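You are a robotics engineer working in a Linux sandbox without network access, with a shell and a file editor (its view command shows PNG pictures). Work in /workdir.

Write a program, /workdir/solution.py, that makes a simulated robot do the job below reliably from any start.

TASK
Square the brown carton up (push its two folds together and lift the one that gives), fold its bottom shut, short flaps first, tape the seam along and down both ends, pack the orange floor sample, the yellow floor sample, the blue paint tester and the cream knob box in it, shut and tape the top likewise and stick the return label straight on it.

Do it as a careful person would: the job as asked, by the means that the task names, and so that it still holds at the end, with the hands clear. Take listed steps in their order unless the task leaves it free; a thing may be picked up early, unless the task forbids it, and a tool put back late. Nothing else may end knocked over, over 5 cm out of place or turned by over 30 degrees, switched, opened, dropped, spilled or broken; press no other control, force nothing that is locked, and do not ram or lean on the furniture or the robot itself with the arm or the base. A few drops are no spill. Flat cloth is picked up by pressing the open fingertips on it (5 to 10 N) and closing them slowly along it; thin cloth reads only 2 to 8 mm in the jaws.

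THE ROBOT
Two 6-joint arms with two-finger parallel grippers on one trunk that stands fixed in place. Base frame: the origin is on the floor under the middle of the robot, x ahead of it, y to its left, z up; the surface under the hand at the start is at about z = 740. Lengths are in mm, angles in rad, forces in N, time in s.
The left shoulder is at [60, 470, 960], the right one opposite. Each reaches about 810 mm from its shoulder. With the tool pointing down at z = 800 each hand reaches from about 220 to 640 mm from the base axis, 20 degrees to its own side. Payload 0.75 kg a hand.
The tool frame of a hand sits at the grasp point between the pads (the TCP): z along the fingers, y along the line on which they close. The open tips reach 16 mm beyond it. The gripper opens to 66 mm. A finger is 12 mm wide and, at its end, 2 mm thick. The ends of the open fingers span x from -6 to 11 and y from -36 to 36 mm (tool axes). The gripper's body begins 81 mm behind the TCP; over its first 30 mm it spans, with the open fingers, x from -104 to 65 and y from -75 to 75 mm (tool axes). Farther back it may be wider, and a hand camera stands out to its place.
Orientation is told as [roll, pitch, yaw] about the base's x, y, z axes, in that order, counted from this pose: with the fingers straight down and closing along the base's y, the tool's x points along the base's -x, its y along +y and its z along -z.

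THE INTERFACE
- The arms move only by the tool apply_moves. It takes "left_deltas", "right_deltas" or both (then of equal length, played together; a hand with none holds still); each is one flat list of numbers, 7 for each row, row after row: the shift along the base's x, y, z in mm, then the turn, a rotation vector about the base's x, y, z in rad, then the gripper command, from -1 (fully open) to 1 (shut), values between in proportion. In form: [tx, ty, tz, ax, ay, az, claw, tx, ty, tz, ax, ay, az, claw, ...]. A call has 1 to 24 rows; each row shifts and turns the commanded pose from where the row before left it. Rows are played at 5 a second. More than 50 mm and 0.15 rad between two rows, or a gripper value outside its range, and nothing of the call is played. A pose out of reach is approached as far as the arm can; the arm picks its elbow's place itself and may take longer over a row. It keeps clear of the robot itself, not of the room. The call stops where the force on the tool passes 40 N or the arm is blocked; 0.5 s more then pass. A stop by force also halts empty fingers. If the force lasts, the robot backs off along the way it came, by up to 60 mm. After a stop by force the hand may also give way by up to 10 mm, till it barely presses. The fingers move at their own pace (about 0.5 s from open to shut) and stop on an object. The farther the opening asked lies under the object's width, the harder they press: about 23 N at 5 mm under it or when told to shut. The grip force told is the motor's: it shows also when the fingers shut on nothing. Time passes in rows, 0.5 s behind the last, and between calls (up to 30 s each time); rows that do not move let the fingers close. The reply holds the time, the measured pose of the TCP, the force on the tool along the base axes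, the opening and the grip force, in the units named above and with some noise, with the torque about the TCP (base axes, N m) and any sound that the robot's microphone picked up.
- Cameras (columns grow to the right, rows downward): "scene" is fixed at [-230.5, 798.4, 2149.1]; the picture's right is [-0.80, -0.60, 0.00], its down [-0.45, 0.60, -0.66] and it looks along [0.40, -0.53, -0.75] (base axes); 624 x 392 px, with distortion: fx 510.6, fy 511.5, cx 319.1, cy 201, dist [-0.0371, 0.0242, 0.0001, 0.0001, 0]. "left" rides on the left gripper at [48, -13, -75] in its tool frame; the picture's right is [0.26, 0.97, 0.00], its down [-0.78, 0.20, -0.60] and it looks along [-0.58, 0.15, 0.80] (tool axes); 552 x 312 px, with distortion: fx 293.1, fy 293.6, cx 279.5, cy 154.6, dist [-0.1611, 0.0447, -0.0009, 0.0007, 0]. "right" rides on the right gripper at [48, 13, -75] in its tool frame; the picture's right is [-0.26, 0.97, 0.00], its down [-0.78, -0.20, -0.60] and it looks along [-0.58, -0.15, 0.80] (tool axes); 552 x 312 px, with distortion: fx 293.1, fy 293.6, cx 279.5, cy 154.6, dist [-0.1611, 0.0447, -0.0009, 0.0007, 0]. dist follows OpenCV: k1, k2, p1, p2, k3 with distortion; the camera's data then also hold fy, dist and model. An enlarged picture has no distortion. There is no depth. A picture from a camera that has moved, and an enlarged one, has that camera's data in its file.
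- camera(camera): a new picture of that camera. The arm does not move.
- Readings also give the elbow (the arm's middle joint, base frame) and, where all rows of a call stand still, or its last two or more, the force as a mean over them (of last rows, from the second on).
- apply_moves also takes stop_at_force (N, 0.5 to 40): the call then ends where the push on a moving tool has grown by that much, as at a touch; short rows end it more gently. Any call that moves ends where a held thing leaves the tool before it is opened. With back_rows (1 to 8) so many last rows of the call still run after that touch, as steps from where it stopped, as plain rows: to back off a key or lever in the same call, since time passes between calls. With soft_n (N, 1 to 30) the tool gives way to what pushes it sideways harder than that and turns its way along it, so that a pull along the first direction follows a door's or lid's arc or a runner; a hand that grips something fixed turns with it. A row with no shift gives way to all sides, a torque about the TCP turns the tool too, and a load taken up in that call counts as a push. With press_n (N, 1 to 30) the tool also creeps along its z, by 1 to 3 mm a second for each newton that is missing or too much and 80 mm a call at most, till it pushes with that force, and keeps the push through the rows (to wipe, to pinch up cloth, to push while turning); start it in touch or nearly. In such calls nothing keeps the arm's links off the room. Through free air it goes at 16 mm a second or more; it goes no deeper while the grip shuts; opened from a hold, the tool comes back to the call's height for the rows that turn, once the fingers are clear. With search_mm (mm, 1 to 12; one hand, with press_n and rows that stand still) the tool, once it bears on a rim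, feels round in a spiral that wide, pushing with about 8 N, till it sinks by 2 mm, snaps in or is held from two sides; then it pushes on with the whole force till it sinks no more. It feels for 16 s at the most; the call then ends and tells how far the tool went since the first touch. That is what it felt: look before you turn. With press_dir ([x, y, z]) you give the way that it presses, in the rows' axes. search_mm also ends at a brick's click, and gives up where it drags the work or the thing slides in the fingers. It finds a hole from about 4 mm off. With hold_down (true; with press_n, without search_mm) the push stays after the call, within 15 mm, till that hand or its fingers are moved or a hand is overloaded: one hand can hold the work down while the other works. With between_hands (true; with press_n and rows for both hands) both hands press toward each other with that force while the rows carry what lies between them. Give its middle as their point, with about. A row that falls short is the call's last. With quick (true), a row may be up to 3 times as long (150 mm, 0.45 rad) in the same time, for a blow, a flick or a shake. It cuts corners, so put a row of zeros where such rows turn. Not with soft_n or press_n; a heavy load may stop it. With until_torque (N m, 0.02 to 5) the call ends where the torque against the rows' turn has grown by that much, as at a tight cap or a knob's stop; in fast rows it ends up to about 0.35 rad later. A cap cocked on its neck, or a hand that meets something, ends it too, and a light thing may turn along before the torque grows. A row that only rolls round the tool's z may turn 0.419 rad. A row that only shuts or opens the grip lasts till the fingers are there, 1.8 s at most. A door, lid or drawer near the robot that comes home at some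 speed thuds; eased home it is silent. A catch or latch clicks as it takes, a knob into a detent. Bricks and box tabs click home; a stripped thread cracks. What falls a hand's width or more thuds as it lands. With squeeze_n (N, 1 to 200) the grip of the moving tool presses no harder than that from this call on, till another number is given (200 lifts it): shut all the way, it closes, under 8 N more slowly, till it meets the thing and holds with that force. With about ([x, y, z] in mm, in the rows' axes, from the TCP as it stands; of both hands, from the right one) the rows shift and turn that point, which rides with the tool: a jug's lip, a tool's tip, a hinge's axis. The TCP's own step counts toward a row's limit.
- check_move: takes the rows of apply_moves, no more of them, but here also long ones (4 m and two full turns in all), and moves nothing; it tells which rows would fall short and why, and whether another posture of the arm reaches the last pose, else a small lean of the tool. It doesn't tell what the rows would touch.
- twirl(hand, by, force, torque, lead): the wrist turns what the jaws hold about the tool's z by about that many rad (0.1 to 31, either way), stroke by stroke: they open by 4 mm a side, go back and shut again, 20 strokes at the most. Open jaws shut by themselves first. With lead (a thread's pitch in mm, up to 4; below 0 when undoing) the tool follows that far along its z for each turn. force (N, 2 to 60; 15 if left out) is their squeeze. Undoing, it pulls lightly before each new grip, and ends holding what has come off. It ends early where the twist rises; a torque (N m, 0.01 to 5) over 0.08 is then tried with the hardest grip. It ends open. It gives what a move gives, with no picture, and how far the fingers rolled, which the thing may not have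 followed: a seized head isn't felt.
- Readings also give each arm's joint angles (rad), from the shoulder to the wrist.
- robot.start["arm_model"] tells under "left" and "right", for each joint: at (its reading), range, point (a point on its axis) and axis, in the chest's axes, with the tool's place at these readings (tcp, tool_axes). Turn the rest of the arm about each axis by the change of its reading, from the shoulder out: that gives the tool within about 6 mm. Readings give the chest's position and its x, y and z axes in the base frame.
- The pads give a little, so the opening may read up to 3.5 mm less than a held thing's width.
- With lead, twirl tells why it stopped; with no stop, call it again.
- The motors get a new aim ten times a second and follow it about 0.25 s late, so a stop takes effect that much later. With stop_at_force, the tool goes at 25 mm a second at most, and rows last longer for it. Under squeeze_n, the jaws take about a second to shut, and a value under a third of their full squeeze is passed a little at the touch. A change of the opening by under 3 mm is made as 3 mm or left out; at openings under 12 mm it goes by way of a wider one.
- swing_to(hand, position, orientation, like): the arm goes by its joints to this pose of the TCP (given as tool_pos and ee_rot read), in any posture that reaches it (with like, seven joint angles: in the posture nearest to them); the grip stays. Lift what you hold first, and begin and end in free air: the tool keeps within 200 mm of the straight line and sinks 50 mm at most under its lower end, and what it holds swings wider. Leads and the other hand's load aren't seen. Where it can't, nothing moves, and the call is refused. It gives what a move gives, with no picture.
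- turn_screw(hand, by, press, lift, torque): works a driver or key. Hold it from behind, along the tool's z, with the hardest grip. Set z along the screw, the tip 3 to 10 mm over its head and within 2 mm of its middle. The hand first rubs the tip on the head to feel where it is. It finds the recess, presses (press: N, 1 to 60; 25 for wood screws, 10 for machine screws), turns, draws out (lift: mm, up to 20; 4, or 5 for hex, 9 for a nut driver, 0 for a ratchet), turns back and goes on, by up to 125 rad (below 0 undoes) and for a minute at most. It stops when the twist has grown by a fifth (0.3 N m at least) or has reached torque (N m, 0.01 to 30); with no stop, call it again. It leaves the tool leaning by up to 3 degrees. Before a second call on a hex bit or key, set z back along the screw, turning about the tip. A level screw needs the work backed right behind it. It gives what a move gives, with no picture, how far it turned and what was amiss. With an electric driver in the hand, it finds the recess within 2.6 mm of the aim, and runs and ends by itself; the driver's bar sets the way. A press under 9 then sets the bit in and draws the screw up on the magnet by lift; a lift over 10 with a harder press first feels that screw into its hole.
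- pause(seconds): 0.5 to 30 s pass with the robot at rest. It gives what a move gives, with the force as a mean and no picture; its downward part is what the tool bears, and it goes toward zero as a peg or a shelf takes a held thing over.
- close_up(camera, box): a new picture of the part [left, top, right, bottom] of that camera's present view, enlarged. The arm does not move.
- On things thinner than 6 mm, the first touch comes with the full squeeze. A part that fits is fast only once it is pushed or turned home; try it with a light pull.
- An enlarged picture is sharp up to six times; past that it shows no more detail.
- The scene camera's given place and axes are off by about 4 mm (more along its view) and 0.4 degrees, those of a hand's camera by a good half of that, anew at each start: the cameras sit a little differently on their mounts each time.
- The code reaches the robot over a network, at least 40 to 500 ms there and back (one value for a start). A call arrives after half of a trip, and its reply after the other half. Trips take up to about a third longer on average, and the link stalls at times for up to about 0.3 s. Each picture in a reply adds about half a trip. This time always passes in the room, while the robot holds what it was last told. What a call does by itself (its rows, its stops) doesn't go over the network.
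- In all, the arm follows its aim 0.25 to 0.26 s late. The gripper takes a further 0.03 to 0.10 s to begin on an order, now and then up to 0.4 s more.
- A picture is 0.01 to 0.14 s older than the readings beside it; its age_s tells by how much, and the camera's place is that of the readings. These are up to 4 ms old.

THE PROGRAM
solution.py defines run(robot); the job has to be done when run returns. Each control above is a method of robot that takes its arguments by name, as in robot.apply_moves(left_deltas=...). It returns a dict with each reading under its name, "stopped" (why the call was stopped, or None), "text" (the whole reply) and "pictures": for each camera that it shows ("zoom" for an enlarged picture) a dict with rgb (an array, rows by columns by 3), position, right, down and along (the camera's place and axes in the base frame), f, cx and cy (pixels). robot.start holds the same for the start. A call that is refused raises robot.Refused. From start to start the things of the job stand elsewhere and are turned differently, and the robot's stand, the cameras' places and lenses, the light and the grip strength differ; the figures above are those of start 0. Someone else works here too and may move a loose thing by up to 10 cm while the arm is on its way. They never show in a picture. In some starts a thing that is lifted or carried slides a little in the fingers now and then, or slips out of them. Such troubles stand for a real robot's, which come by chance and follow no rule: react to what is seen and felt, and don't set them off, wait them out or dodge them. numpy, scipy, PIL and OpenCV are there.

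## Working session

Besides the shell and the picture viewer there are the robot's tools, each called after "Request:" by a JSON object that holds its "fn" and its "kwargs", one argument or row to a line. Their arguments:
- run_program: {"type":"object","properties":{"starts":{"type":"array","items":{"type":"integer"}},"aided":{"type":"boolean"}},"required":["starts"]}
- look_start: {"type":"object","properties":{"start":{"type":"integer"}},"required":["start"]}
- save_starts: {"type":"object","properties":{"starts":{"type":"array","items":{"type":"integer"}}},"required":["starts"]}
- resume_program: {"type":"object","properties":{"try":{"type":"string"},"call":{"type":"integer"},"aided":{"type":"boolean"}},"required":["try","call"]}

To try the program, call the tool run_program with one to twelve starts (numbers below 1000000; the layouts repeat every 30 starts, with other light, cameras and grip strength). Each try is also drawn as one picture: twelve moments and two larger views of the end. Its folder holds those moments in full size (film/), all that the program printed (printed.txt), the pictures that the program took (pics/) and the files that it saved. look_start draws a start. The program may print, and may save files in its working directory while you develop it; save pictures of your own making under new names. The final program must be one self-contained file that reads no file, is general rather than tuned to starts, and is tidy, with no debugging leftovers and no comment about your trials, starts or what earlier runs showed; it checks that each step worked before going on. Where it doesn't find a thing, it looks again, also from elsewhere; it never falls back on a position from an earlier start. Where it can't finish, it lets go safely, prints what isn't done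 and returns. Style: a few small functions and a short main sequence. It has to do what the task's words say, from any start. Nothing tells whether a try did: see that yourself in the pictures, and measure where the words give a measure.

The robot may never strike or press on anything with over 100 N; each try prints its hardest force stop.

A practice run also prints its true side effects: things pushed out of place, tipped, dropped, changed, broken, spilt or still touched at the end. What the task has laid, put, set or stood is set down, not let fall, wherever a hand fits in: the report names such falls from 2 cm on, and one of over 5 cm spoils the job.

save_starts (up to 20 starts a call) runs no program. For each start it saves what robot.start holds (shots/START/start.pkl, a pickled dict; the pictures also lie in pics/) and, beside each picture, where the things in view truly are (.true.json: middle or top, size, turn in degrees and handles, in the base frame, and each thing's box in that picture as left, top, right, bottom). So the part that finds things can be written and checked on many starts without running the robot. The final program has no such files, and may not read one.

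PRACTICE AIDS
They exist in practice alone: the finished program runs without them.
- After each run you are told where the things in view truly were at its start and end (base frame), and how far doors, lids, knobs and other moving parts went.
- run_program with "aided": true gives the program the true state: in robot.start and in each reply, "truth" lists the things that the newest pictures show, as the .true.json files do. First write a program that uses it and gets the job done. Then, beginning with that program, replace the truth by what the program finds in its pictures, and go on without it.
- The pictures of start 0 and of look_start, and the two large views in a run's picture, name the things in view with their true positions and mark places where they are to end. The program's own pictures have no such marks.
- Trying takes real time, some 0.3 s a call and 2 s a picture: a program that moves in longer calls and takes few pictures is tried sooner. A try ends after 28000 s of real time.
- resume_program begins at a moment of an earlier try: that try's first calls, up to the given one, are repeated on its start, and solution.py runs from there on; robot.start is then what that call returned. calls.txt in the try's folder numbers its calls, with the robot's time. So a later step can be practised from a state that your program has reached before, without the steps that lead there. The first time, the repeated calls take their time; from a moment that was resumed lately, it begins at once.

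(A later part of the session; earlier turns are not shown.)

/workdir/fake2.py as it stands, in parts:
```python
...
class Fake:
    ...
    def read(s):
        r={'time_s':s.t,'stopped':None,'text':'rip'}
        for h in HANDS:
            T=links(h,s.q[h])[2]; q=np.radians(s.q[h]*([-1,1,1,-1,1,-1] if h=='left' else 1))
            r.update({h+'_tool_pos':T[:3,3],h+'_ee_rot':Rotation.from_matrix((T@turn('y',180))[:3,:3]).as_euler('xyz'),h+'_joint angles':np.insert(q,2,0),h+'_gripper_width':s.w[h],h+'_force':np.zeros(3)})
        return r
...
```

```bash
cd /workdir; cat tmp/go.sh; cat tmp/l.sh; cat tmp/bad.sh; cat build.py; ls runs 2>/dev/null | tail -15; ls -d */ 
```

```text
#!/bin/bash
# go.sh [run ckpt [last]] : builds solution.py for a resume
cd /workdir; echo -n > tmp/e0.py
[ -n "$1" ] && { d=$(ls -d runs/$1); echo "RESUME='/workdir/$d/ckpt_$2.pkl'" >> tmp/e0.py; grep "== checkpoint $2 " $d/log.txt; }
[ -n "$3" ] && echo "LAST=$3" >> tmp/e0.py
python3 build.py tmp/e0.py
#!/bin/bash
# l.sh run [from-regex [grep -v pattern]] : compact log
f=/workdir/runs/$1/log.txt; echo "== $1"; sed -n "/${2:-.}/,\$p" $f | grep -vE "${3:-search|is_there|pick_up|^ |Traceback|set_down|release}" | sed -E 's/  */ /g; s/\[ /[/g; s/\.([] ])/\1/g; s/ [bf]tf:-?[12]\b//g; s/; the commanded pose is now.*one//; s/\(the readings are from after the stop\)//; s/out of reach, approached as far as the arm can: row [0-9]+/OOR/' | cut -c1-${W:-160}
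#!/bin/bash
# bad.sh runprefix : only the anomalies of each run
for d in /workdir/runs/$1*; do echo "== $(basename $d)"; grep -E "TROUBLE|STOP|!!|let_go|tape_shows .*\.|label_shows|thud|crack|checkpoint 8|Error|  ~ (left|right)" $d/log.txt | sed -E 's/  */ /g; s/\[ /[/g; s/\.([] ])/\1/g; s/; the commanded pose.*\[/ [/; s/\(the readings are from after the stop\)//; s/out of reach, approached as far as the arm can/OOR/; s/\{.name.*//; '"s/'//g; s/, play:[0-9]+//" | cut -c1-${W:-150} | head -${N:-14}; done
"""build.py [final]: src/*.py -> prog.py, and solution.py (with the practice harness unless final)"""
import glob,sys
text=''.join(open(f).read() for f in sorted(glob.glob('/workdir/src/*.py')))
open('/workdir/prog.py','w').write(text)
if 'final' in sys.argv: open('/workdir/solution.py','w').write(text)
elif len(sys.argv)>1: open('/workdir/solution.py','w').write(text+'\n\n'+open('/workdir/harness.py').read()+'\n'+open(sys.argv[1]).read())
098_start24
098_start25
099_start17
100_start24
101_start24
102_start10
102_start17
102_start24
102_start26
102_start27
102_start28
102_start29
102_start3
102_start6
102_start7
__pycache__/
pics/
runs/
shots/
src/
src_bak14/
start0/
tmp/
```

```bash
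cd /workdir; python3 build.py final; python3 -c "import ast;ast.parse(open('solution.py').read())"; grep -n "print\|open(" solution.py; tmp/l.sh 102_start28 "checkpoint 9" | head -70
```

```text
1850:            print(f"Stopped, since {trouble}. Not done:", ", ".join(name for name, _ in STEPS[number:]))
== 102_start28
489/1257 == checkpoint 9 after fold the short top flaps o[55 -5 17]/0/0 y[4 -1 17]/-2/0 k[-52 -2 26]/-1/0 p[14 -10 48]/-47/0
510/1310 fold_long_flaps l err[-3 1 -3] w65 r err[-1 3 1] w28 | [446 -23 792] -49.0/90 bbf:90 btf:90 fbf:90 ftf:90 lbf:90 ltf:95 lw:88 rbf:90 rtf:94
514/1318 watch_carton fit 0.78 [387 -79 41 92 90 96 90 98] | [446 -23 792] -49.0/90 bbf:90 btf:90 fbf:90 ftf:90 lbf:90 ltf:95 lw:88 rbf:90 rtf:94
540/1388 let_go
550/1413 watch_carton fit 0.79 [387 -78 41 92 90 96 90 98] | [446 -22 792] -49.0/90 bbf:90 btf:53 fbf:90 ftf:53 lbf:90 ltf:95 lw:88 rbf:90 rtf:94
562/1462 tape_shows ............#...
566/1472 watch_carton fit 0.94 [388 -79 41 92 54 96 55 98] | [446 -22 792] -49.0/90 bbf:90 btf:53 fbf:90 ftf:53 lbf:90 ltf:95 lw:88 rbf:90 rtf:94
574/1500 !! stopped in row 7 (right hand): the arm was blocked ['fold_long_flaps:1186', 'play:654']
574/1500 fold_long_flaps TROUBLE a move was stopped (stopped in row 7 (right hand): the arm was blocked)
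584/1525 let_go
588/1534 watch_carton fit 0.84 [387 -69 39 92 54 96 55 98] | [447 -15 792] -51.0/90 bbf:90 btf:42 fbf:90 ftf:50 lbf:90 ltf:94 lw:88 rbf:90 rtf:93
597/1556 tape_shows ................
603/1573 watch_carton fit 0.92 [386 -69 39 92 44 96 52 98] | [447 -15 792] -51.0/90 bbf:90 btf:42 fbf:90 ftf:50 lbf:90 ltf:94 lw:88 rbf:90 rtf:93
622/1622 fold_long_flaps l err[3 2 4] w65 r err[-8 7 -9] w29 | [467 -47 801] -49.0/90 bbf:90 btf:85 fbf:90 ftf:83 lbf:90 ltf:94 lw:88 rbf:90 rtf:94
630/1641 watch_carton fit 0.41 [386 -82 41 92 90 96 90 98] | [458 -85 835] -62.0/91 bbf:90 btf:90 fbf:90 ftf:86 lbf:90 ltf:94 lw:88 rbf:90 rtf:94
647/1682 measure_gun droop 41 grip 22.2 21.9 true 40
652/1694 measure_gun droop 40 grip 22.3 21.9 true 40
657/1706 roll [-125 -23] read [-3 -117 -32] [3 -8 -10] w22.8
658/1707 roll [-125 -4] read [-4 -113 -15] [1 -4 -12] w23.7
659/1709 roll [-160 -10] read [-2 -159 -15] [1 -1 -9] w22.5
663/1713 measure_gun droop 34 grip 22.1 21.9 true 35
670/1732 measure_gun droop 32 grip 21.8 21.9 true 32
675/1744 roll [-125 -23] read [0 -110 -31] [4 -10 -9] w23.5
676/1746 roll [-125 7] read [0 -80 9] [1 -0 -9] w23.2
678/1754 roll [-80 60] read [3 -81 58] [2 -1 -8] w21.9
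691/1788 put_gun_back l err[1 1 3] w66 r err[-2 2 -0] w48 | [434 -36 854] -139.0/91 bbf:89 btf:53 fbf:90 ftf:53 lbf:90 ltf:93 lw:89 rbf:90 rtf:92
697/1803 let_go
707/1828 watch_carton fit 0.35 [386 -82 41 92 90 96 90 98] | [434 -36 854] -139.0/91 bbf:89 btf:53 fbf:90 ftf:53 lbf:90 ltf:93 lw:89 rbf:90 rtf:92
718/1865 watch_carton fit 0.34 [386 -82 41 92 90 96 90 98] | [434 -36 854] -139.0/91 bbf:89 btf:53 fbf:90 ftf:53 lbf:90 ltf:93 lw:89 rbf:90 rtf:92
718/1865 STOP in shut and tape the top Trouble('the carton is not as expected') 
727/1902 let_go
```

Request:
{"fn": "run_program", "kwargs": {
  "starts": [1001,1002,1003]
}}

```text
start 1001: the program ran to its end; ended at 1539 s after 690 calls; force stops 0; side effects: none; picture: runs/103_start1001/film.png
truly, at the start (base frame, mm): brown carton middle [417.0, -47.0, 742.0], turned -94.0 degrees; orange floor sample middle [530.0, 137.0, 750.0], turned -98.0 degrees; brown carton inside top [373.0, -44.0, 823.0], turned -94.0 degrees; yellow floor sample middle [417.0, 195.0, 750.0], turned 90.0 degrees; blue paint tester middle [596.0, -84.0, 760.0], turned -59.0 degrees; cream knob box middle [602.0, -221.0, 759.0], turned -149.0 degrees; return label middle [665.0, -362.0, 815.0], turned -100.0 degrees; brown carton back bottom flap middle [315.0, -200.0, 751.0], turned to 0.0 degrees (shut 90.0, open 0.0); brown carton back wall middle [406.0, -206.0, 751.0], turned to 178.0 degrees (shut 90.0, open 0.0); brown carton left bottom flap middle [332.0, -11.0, 748.0], turned to 0.0 degrees (shut 90.0, open 0.0); brown carton front bottom flap middle [326.0, -40.0, 742.0], turned to 0.0 degrees (shut 90.0, open 0.0); brown carton back top flap middle [497.0, -213.0, 751.0], turned to 0.0 degrees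 (shut 90.0, open 0.0); brown carton left wall middle [420.0, -17.0, 748.0], turned to 2.0 degrees (shut 90.0, open 0.0); brown carton left top flap middle [507.0, -23.0, 748.0], turned to 0.0 degrees (shut 90.0, open 0.0); brown carton front top flap middle [509.0, -53.0, 742.0], turned to 0.0 degrees (shut 90.0, open 0.0); red tape gun middle [436.0, -507.0, 769.0], turned 6.0 degrees
truly, at the end (base frame, mm): brown carton middle [470.0, 23.0, 792.0], turned -75.0 degrees; return label middle [356.0, -15.0, 845.0], turned 15.0 degrees; red tape gun middle [434.0, -516.0, 769.0], turned 6.0 degrees; brown carton left wall middle [361.0, 109.0, 792.0], turned to 89.8 degrees (shut 90.0, open 0.0); brown carton left top flap middle [372.0, 70.0, 836.0], turned to 94.4 degrees (shut 90.0, open 0.0); brown carton right top flap middle [410.0, -67.0, 837.0], turned to 93.5 degrees (shut 90.0, open 0.0); brown carton right wall middle [421.0, -107.0, 792.0], turned to 89.8 degrees (shut 90.0, open 0.0)
truly, parts that move: brown carton back bottom flap turns from 90 (shut) to 0 (open) degrees: 0 at the start, -79.4 to 90.7 on the way, 90 at the end; brown carton back wall turns from 90 (shut) to 0 (open) degrees: 178 at the start, 45 to 178 on the way, 90.2 at the end; brown carton left bottom flap turns from 90 (shut) to 0 (open) degrees: 0 at the start, -12.9 to 167.3 on the way, 89.7 at the end; brown carton front bottom flap turns from 90 (shut) to 0 (open) degrees: 0 at the start, -0.1 to 90.7 on the way, 90 at the end; brown carton back top flap turns from 90 (shut) to 0 (open) degrees: 0 at the start, -4.4 to 90.6 on the way, 90.5 at the end; brown carton left wall turns from 90 (shut) to 0 (open) degrees: 2 at the start, 2 to 135 on the way, 89.8 at the end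; brown carton left top flap turns from 90 (shut) to 0 (open) degrees: 0 at the start, -12.6 to 166.7 on the way, 94.4 at the end; brown carton front top flap turns from 90 (shut) to 0 (open) degrees: 0 at the start, -1 to 90.6 on the way, 90.5 at the end

start 1002: the program ran to its end; ended at 1569 s after 642 calls; force stops 0; side effects: none; picture: runs/103_start1002/film.png
truly, at the start (base frame, mm): brown carton middle [371.0, 54.0, 742.0], turned -67.0 degrees; orange floor sample middle [326.0, 259.0, 750.0], turned -98.0 degrees; brown carton inside top [330.0, 37.0, 823.0], turned -67.0 degrees; yellow floor sample middle [455.0, 279.0, 750.0], turned -180.0 degrees; blue paint tester middle [452.0, 381.0, 760.0], turned 48.0 degrees; cream knob box middle [591.0, 57.0, 759.0], turned -119.0 degrees; return label middle [648.0, -198.0, 815.0], turned -83.0 degrees; brown carton back bottom flap middle [348.0, -128.0, 751.0], turned to 0.0 degrees (shut 90.0, open 0.0); brown carton back wall middle [433.0, -93.0, 751.0], turned to 178.0 degrees (shut 90.0, open 0.0); brown carton front bottom flap middle [287.0, 19.0, 742.0], turned to 0.0 degrees (shut 90.0, open 0.0); brown carton left bottom flap middle [279.0, 49.0, 748.0], turned to 0.0 degrees (shut 90.0, open 0.0); brown carton left wall middle [360.0, 82.0, 748.0], turned to 2.0 degrees (shut 90.0, open 0.0); brown carton back top flap middle [517.0, -58.0, 751.0], turned to 0.0 degrees (shut 90.0, open 0.0); brown carton front top flap middle [456.0, 89.0, 742.0], turned to 0.0 degrees (shut 90.0, open 0.0); brown carton left top flap middle [441.0, 116.0, 748.0], turned to 0.0 degrees (shut 90.0, open 0.0); red tape gun middle [424.0, -347.0, 769.0], turned -13.0 degrees
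truly, at the end (base frame, mm): brown carton middle [479.0, 31.0, 792.0], turned -73.0 degrees; return label middle [365.0, -5.0, 845.0], turned 17.0 degrees; red tape gun middle [413.0, -346.0, 769.0], turned -16.0 degrees; brown carton left wall middle [368.0, 115.0, 792.0], turned to 90.4 degrees (shut 90.0, open 0.0); brown carton left top flap middle [379.0, 76.0, 836.0], turned to 94.6 degrees (shut 90.0, open 0.0); brown carton right top flap middle [422.0, -60.0, 835.0], turned to 95.2 degrees (shut 90.0, open 0.0); brown carton right wall middle [433.0, -99.0, 792.0], turned to 90.4 degrees (shut 90.0, open 0.0)
truly, parts that move: brown carton back bottom flap turns from 90 (shut) to 0 (open) degrees: 0 at the start, -79 to 90.7 on the way, 90 at the end; brown carton back wall turns from 90 (shut) to 0 (open) degrees: 178 at the start, 45 to 178 on the way, 89.6 at the end; brown carton front bottom flap turns from 90 (shut) to 0 (open) degrees: 0 at the start, 0 to 90.7 on the way, 90 at the end; brown carton left bottom flap turns from 90 (shut) to 0 (open) degrees: 0 at the start, -13.4 to 167 on the way, 89.7 at the end; brown carton left wall turns from 90 (shut) to 0 (open) degrees: 2 at the start, 2 to 135 on the way, 90.4 at the end; brown carton back top flap turns from 90 (shut) to 0 (open) degrees: 0 at the start, -5 to 90.6 on the way, 90.5 at the end; brown carton front top flap turns from 90 (shut) to 0 (open) degrees: 0 at the start, -1 to 90.6 on the way, 90.5 at the end; brown carton left top flap turns from 90 (shut) to 0 (open) degrees: 0 at the start, -12.2 to 166.6 on the way, 94.6 at the end

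start 1003: the program ran to its end; ended at 1474 s after 685 calls; force stops 0; side effects: none; picture: runs/103_start1003/film.png
truly, at the start (base frame, mm): brown carton middle [428.0, 20.0, 742.0], turned -90.0 degrees; orange floor sample middle [639.0, 151.0, 750.0], turned -146.0 degrees; brown carton inside top [383.0, 20.0, 823.0], turned -90.0 degrees; yellow floor sample middle [430.0, 284.0, 750.0], turned 90.0 degrees; blue paint tester middle [337.0, 178.0, 760.0], turned 119.0 degrees; cream knob box middle [613.0, 246.0, 759.0], turned -172.0 degrees; return label middle [648.0, -250.0, 815.0], turned -90.0 degrees; brown carton back bottom flap middle [337.0, -140.0, 751.0], turned to 0.0 degrees (shut 90.0, open 0.0); brown carton back wall middle [428.0, -140.0, 751.0], turned to 178.0 degrees (shut 90.0, open 0.0); brown carton front bottom flap middle [337.0, 20.0, 742.0], turned to 0.0 degrees (shut 90.0, open 0.0); brown carton left bottom flap middle [341.0, 50.0, 748.0], turned to 0.0 degrees (shut 90.0, open 0.0); brown carton left wall middle [428.0, 50.0, 748.0], turned to 2.0 degrees (shut 90.0, open 0.0); brown carton back top flap middle [519.0, -140.0, 751.0], turned to 0.0 degrees (shut 90.0, open 0.0); brown carton left top flap middle [515.0, 50.0, 748.0], turned to 0.0 degrees (shut 90.0, open 0.0); brown carton front top flap middle [519.0, 20.0, 742.0], turned to 0.0 degrees (shut 90.0, open 0.0); red tape gun middle [452.0, -368.0, 769.0], turned 5.0 degrees
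truly, at the end (base frame, mm): brown carton middle [482.0, 29.0, 792.0], turned -73.0 degrees; return label middle [362.0, -7.0, 845.0], turned 19.0 degrees; red tape gun middle [447.0, -367.0, 769.0], turned 5.0 degrees; brown carton left wall middle [370.0, 115.0, 792.0], turned to 91.6 degrees (shut 90.0, open 0.0); brown carton left top flap middle [381.0, 75.0, 837.0], turned to 93.7 degrees (shut 90.0, open 0.0); brown carton right top flap middle [425.0, -60.0, 836.0], turned to 94.1 degrees (shut 90.0, open 0.0); brown carton right wall middle [436.0, -99.0, 792.0], turned to 91.6 degrees (shut 90.0, open 0.0)
truly, parts that move: brown carton back bottom flap turns from 90 (shut) to 0 (open) degrees: 0 at the start, -81.3 to 90.5 on the way, 90 at the end; brown carton back wall turns from 90 (shut) to 0 (open) degrees: 178 at the start, 45 to 178 on the way, 88.4 at the end; brown carton front bottom flap turns from 90 (shut) to 0 (open) degrees: 0 at the start, -0.1 to 90.5 on the way, 90 at the end; brown carton left bottom flap turns from 90 (shut) to 0 (open) degrees: 0 at the start, -12.8 to 166.9 on the way, 89.7 at the end; brown carton left wall turns from 90 (shut) to 0 (open) degrees: 2 at the start, 2 to 135 on the way, 91.6 at the end; brown carton back top flap turns from 90 (shut) to 0 (open) degrees: 0 at the start, -4.3 to 90.5 on the way, 90.4 at the end; brown carton left top flap turns from 90 (shut) to 0 (open) degrees: 0 at the start, -13.6 to 166.7 on the way, 93.7 at the end; brown carton front top flap turns from 90 (shut) to 0 (open) degrees: 0 at the start, -0.4 to 90.4 on the way, 90.3 at the end
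```

```bash
cd /workdir; cp solution.py tmp/solution_final_103.py; cp -r src src_bak15; cat runs/103_start100?/printed.txt; ls runs/103_start1001 runs/103_start1001/film; python3 -c "
from PIL import Image
print(Image.open('runs/103_start1001/film.png').size)"; ls runs/102_start28 | head -50
```

```text
runs/103_start1001:
calls.txt
film
film.png
pics
printed.txt
solution.py

runs/103_start1001/film:
00_0s.png
01_48s.png
02_101s.png
03_161s.png
04_229s.png
05_366s.png
06_513s.png
07_794s.png
08_935s.png
09_1092s.png
10_1353s.png
11_1539s.png
(1280, 1000)
117_Carton.pkl
126_slide_scene.jpg
130_Carton.pkl
146_raise_flap_scene.jpg
150_Carton.pkl
171_lift_wall_scene.jpg
177_Carton.pkl
193_stand_up_scene.jpg
197_Carton.pkl
206_fold_short_flaps_scene.jpg
210_Carton.pkl
233_fold_long_flaps_scene.jpg
237_Carton.pkl
301_end_tape_scene.jpg
314_put_gun_back_scene.jpg
320_Carton.pkl
339_lay_down_scene.jpg
343_Carton.pkl
357_stand_up_scene.jpg
361_Carton.pkl
384_stow_scene.jpg
388_Carton.pkl
415_stow_scene.jpg
419_Carton.pkl
445_stow_scene.jpg
449_Carton.pkl
471_stow_scene.jpg
475_Carton.pkl
484_fold_short_flaps_scene.jpg
488_Carton.pkl
510_fold_long_flaps_scene.jpg
514_Carton.pkl
544_Carton.pkl
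550_Carton.pkl
566_Carton.pkl
588_Carton.pkl
603_Carton.pkl
622_fold_long_flaps_scene.jpg
626_Carton.pkl
630_Carton.pkl
691_put_gun_back_scene.jpg
701_Carton.pkl
707_Carton.pkl
712_Carton.pkl
718_Carton.pkl
719_stop_scene.jpg
calls.txt
ckpt_1.pkl
ckpt_2.pkl
ckpt_3.pkl
```

View /workdir/runs/103_start1001/film.png

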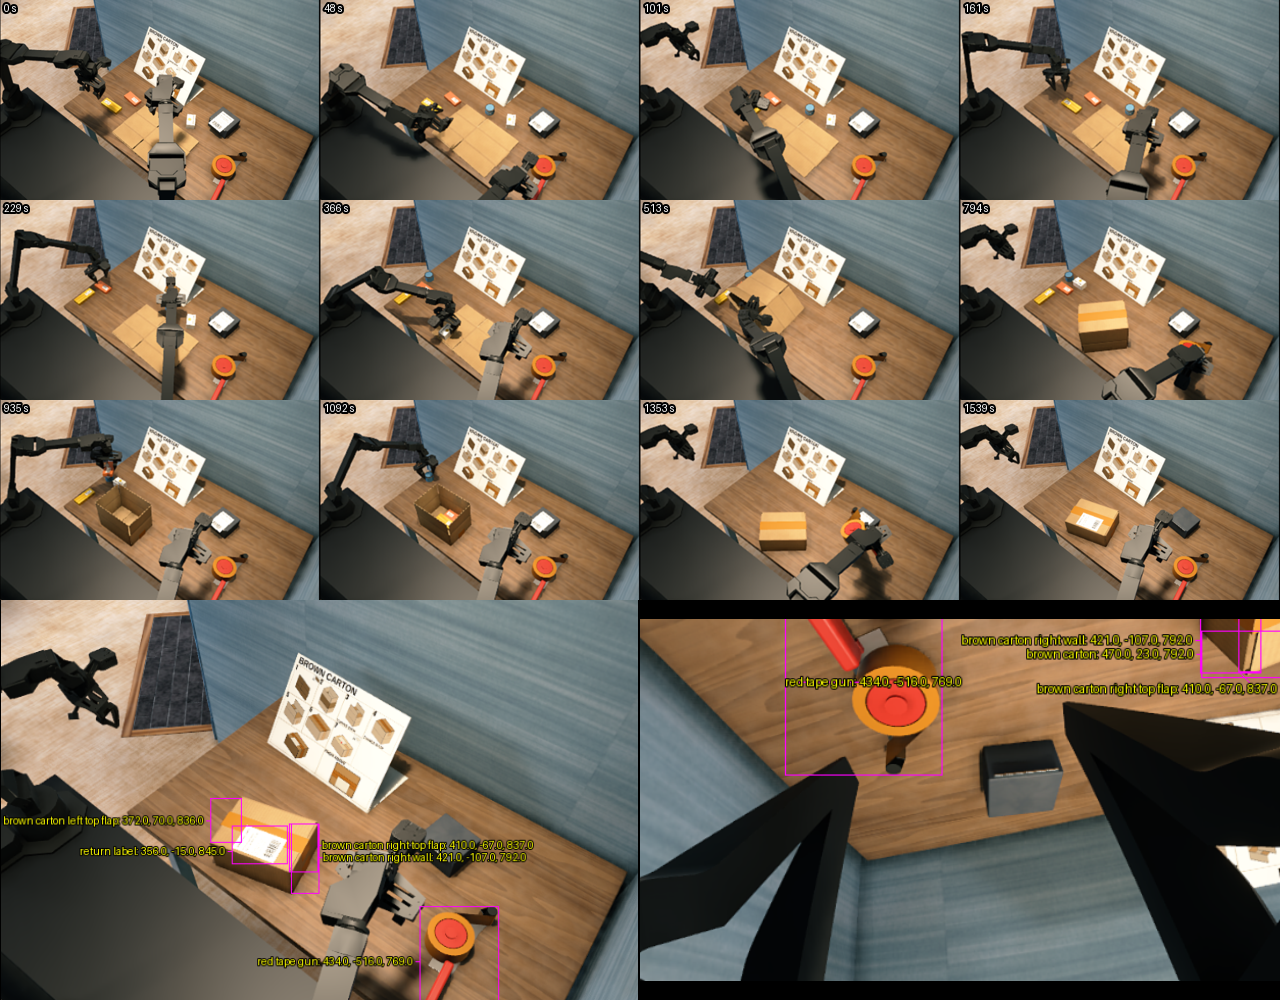

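```bash
cd /workdir; cat tmp/sheet.py; python3 tmp/sheet.py tmp/s.png 3 420 runs/103_start1002/film/11_* runs/103_start1003/film/11_* runs/102_start28/510_*scene.jpg runs/102_start28/622_*scene.jpg runs/102_start28/691_*scene.jpg runs/102_start28/719_*scene.jpg; sed -n '/checkpoint 9/,$p' runs/102_start28/log.txt | cut -c1-220 | sed -E 's/  */ /g' | head -40
```

```text
import sys,cv2,glob,numpy as np
# sheet.py out cols width files...
out,cols,w=sys.argv[1],int(sys.argv[2]),int(sys.argv[3]); fs=sys.argv[4:]
ims=[]
for f in fs:
    im=cv2.imread(f); h=int(w*0.628); s=min(w/im.shape[1],h/im.shape[0])
    im=cv2.resize(im,None,fx=s,fy=s,interpolation=cv2.INTER_CUBIC if s>1 else cv2.INTER_AREA)
    c=np.zeros((h,w,3),np.uint8); c[:min(h,im.shape[0]),:min(w,im.shape[1])]=im[:h,:w]
    cv2.putText(c,f.split('/')[-1][:-4],(4,14),0,0.5,(0,255,0),1); ims.append(c)
while len(ims)%cols: ims.append(np.zeros_like(ims[0]))
cv2.imwrite(out,np.vstack([np.hstack(ims[i:i+cols]) for i in range(0,len(ims),cols)]))
489/1257 == checkpoint 9 after fold the short top flaps o[55. -5. 17.]/0/0 y[ 4. -1. 17.]/-2/0 k[-52. -2. 26.]/-1/0 p[ 14. -10. 48.]/-47/0
510/1310 fold_long_flaps l err[-3. 1. -3.] w65 r err[-1. 3. 1.] w28 | [446. -23. 792.] -49.0/90 bbf:90 btf:90 fbf:90 ftf:90 lbf:90 ltf:95 lw:88 rbf:90 rtf:94
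514/1318 watch_carton fit 0.78 [387. -79. 41. 92. 90. 96. 90. 98.] | [446. -23. 792.] -49.0/90 bbf:90 btf:90 fbf:90 ftf:90 lbf:90 ltf:95 lw:88 rbf:90 rtf:94
516/1322 is_there tape gun fit 0.91 [ 488. -356. 2.] miss [-1. -0. -2.]
519/1331 is_there tape gun fit 0.70 [ 488. -356. 2.] miss [-1. -0. -2.]
522/1341 is_there tape gun fit 0.90 [ 489. -356. 4.] miss [-1. -0. -0.]
525/1352 is_there tape gun fit 0.78 [ 490. -358. 4.] miss [ 1. -3. -0.]
530/1362 !! stopped in row 4 (right hand): the held thing left the tool; the commanded pose is now the measured one ['pick_up:1286', 'play:654']
530/1362 pick_up TROUBLE a move was stopped (stopped in row 4 (right hand): the held thing left the tool; the commanded pose is now the measured one)
540/1388 let_go
550/1413 watch_carton fit 0.79 [387. -78. 41. 92. 90. 96. 90. 98.] | [446. -22. 792.] -49.0/90 bbf:90 btf:53 fbf:90 ftf:53 lbf:90 ltf:95 lw:88 rbf:90 rtf:94
562/1462 tape_shows ............#...
566/1472 watch_carton fit 0.94 [388. -79. 41. 92. 54. 96. 55. 98.] | [446. -22. 792.] -49.0/90 bbf:90 btf:53 fbf:90 ftf:53 lbf:90 ltf:95 lw:88 rbf:90 rtf:94
574/1500 !! stopped in row 7 (right hand): the arm was blocked; the commanded pose is now the measured one ['fold_long_flaps:1186', 'play:654']
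574/1500 fold_long_flaps TROUBLE a move was stopped (stopped in row 7 (right hand): the arm was blocked; the commanded pose is now the measured one)
584/1525 let_go
588/1534 watch_carton fit 0.84 [387. -69. 39. 92. 54. 96. 55. 98.] | [447. -15. 792.] -51.0/90 bbf:90 btf:42 fbf:90 ftf:50 lbf:90 ltf:94 lw:88 rbf:90 rtf:93
597/1556 tape_shows ................
603/1573 watch_carton fit 0.92 [386. -69. 39. 92. 44. 96. 52. 98.] | [447. -15. 792.] -51.0/90 bbf:90 btf:42 fbf:90 ftf:50 lbf:90 ltf:94 lw:88 rbf:90 rtf:93
622/1622 fold_long_flaps l err[3. 2. 4.] w65 r err[-8. 7. -9.] w29 | [467. -47. 801.] -49.0/90 bbf:90 btf:85 fbf:90 ftf:83 lbf:90 ltf:94 lw:88 rbf:90 rtf:94
630/1641 watch_carton fit 0.41 [386. -82. 41. 92. 90. 96. 90. 98.] | [458. -85. 835.] -62.0/91 bbf:90 btf:90 fbf:90 ftf:86 lbf:90 ltf:94 lw:88 rbf:90 rtf:94
634/1657 is_there tape gun fit 0.92 [ 489. -351. 1.] miss [-1. -0. -0.]
637/1668 is_there tape gun fit 0.84 [ 490. -354. 1.] miss [-0. -2. -0.]
642/1677 pick_up tape gun l err[-4. 0. -2.] w66 r err[ 1. -0. -2.] w22
647/1682 measure_gun droop 41 grip 22.2 21.9 true 40
652/1694 measure_gun droop 40 grip 22.3 21.9 true 40
657/1706 roll [-125. -23.] read [ -3. -117. -32.] [ 3. -8. -10.] w22.8
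658/1707 roll [-125. -4.] read [ -4. -113. -15.] [ 1. -4. -12.] w23.7
659/1709 roll [-160. -10.] read [ -2. -159. -15.] [ 1. -1. -9.] w22.5
663/1713 measure_gun droop 34 grip 22.1 21.9 true 35
670/1732 measure_gun droop 32 grip 21.8 21.9 true 32
675/1744 roll [-125. -23.] read [ 0. -110. -31.] [ 4. -10. -9.] w23.5
676/1746 roll [-125. 7.] read [ 0. -80. 9.] [ 1. -0. -9.] w23.2
678/1754 roll [-80. 60.] read [ 3. -81. 58.] [ 2. -1. -8.] w21.9
689/1786 release [-2. 2. -1.]
691/1788 put_gun_back l err[1. 1. 3.] w66 r err[-2. 2. -0.] w48 | [434. -36. 854.] -139.0/91 bbf:89 btf:53 fbf:90 ftf:53 lbf:90 ltf:93 lw:89 rbf:90 rtf:92
697/1803 let_go
707/1828 watch_carton fit 0.35 [386. -82. 41. 92. 90. 96. 90. 98.] | [434. -36. 854.] -139.0/91 bbf:89 btf:53 fbf:90 ftf:53 lbf:90 ltf:93 lw:89 rbf:90 rtf:92
718/1865 watch_carton fit 0.34 [386. -82. 41. 92. 90. 96. 90. 98.] | [434. -36. 854.] -139.0/91 bbf:89 btf:53 fbf:90 ftf:53 lbf:90 ltf:93 lw:89 rbf:90 rtf:92
718/1865 STOP in shut and tape the top Trouble('the carton is not as expected') 
```

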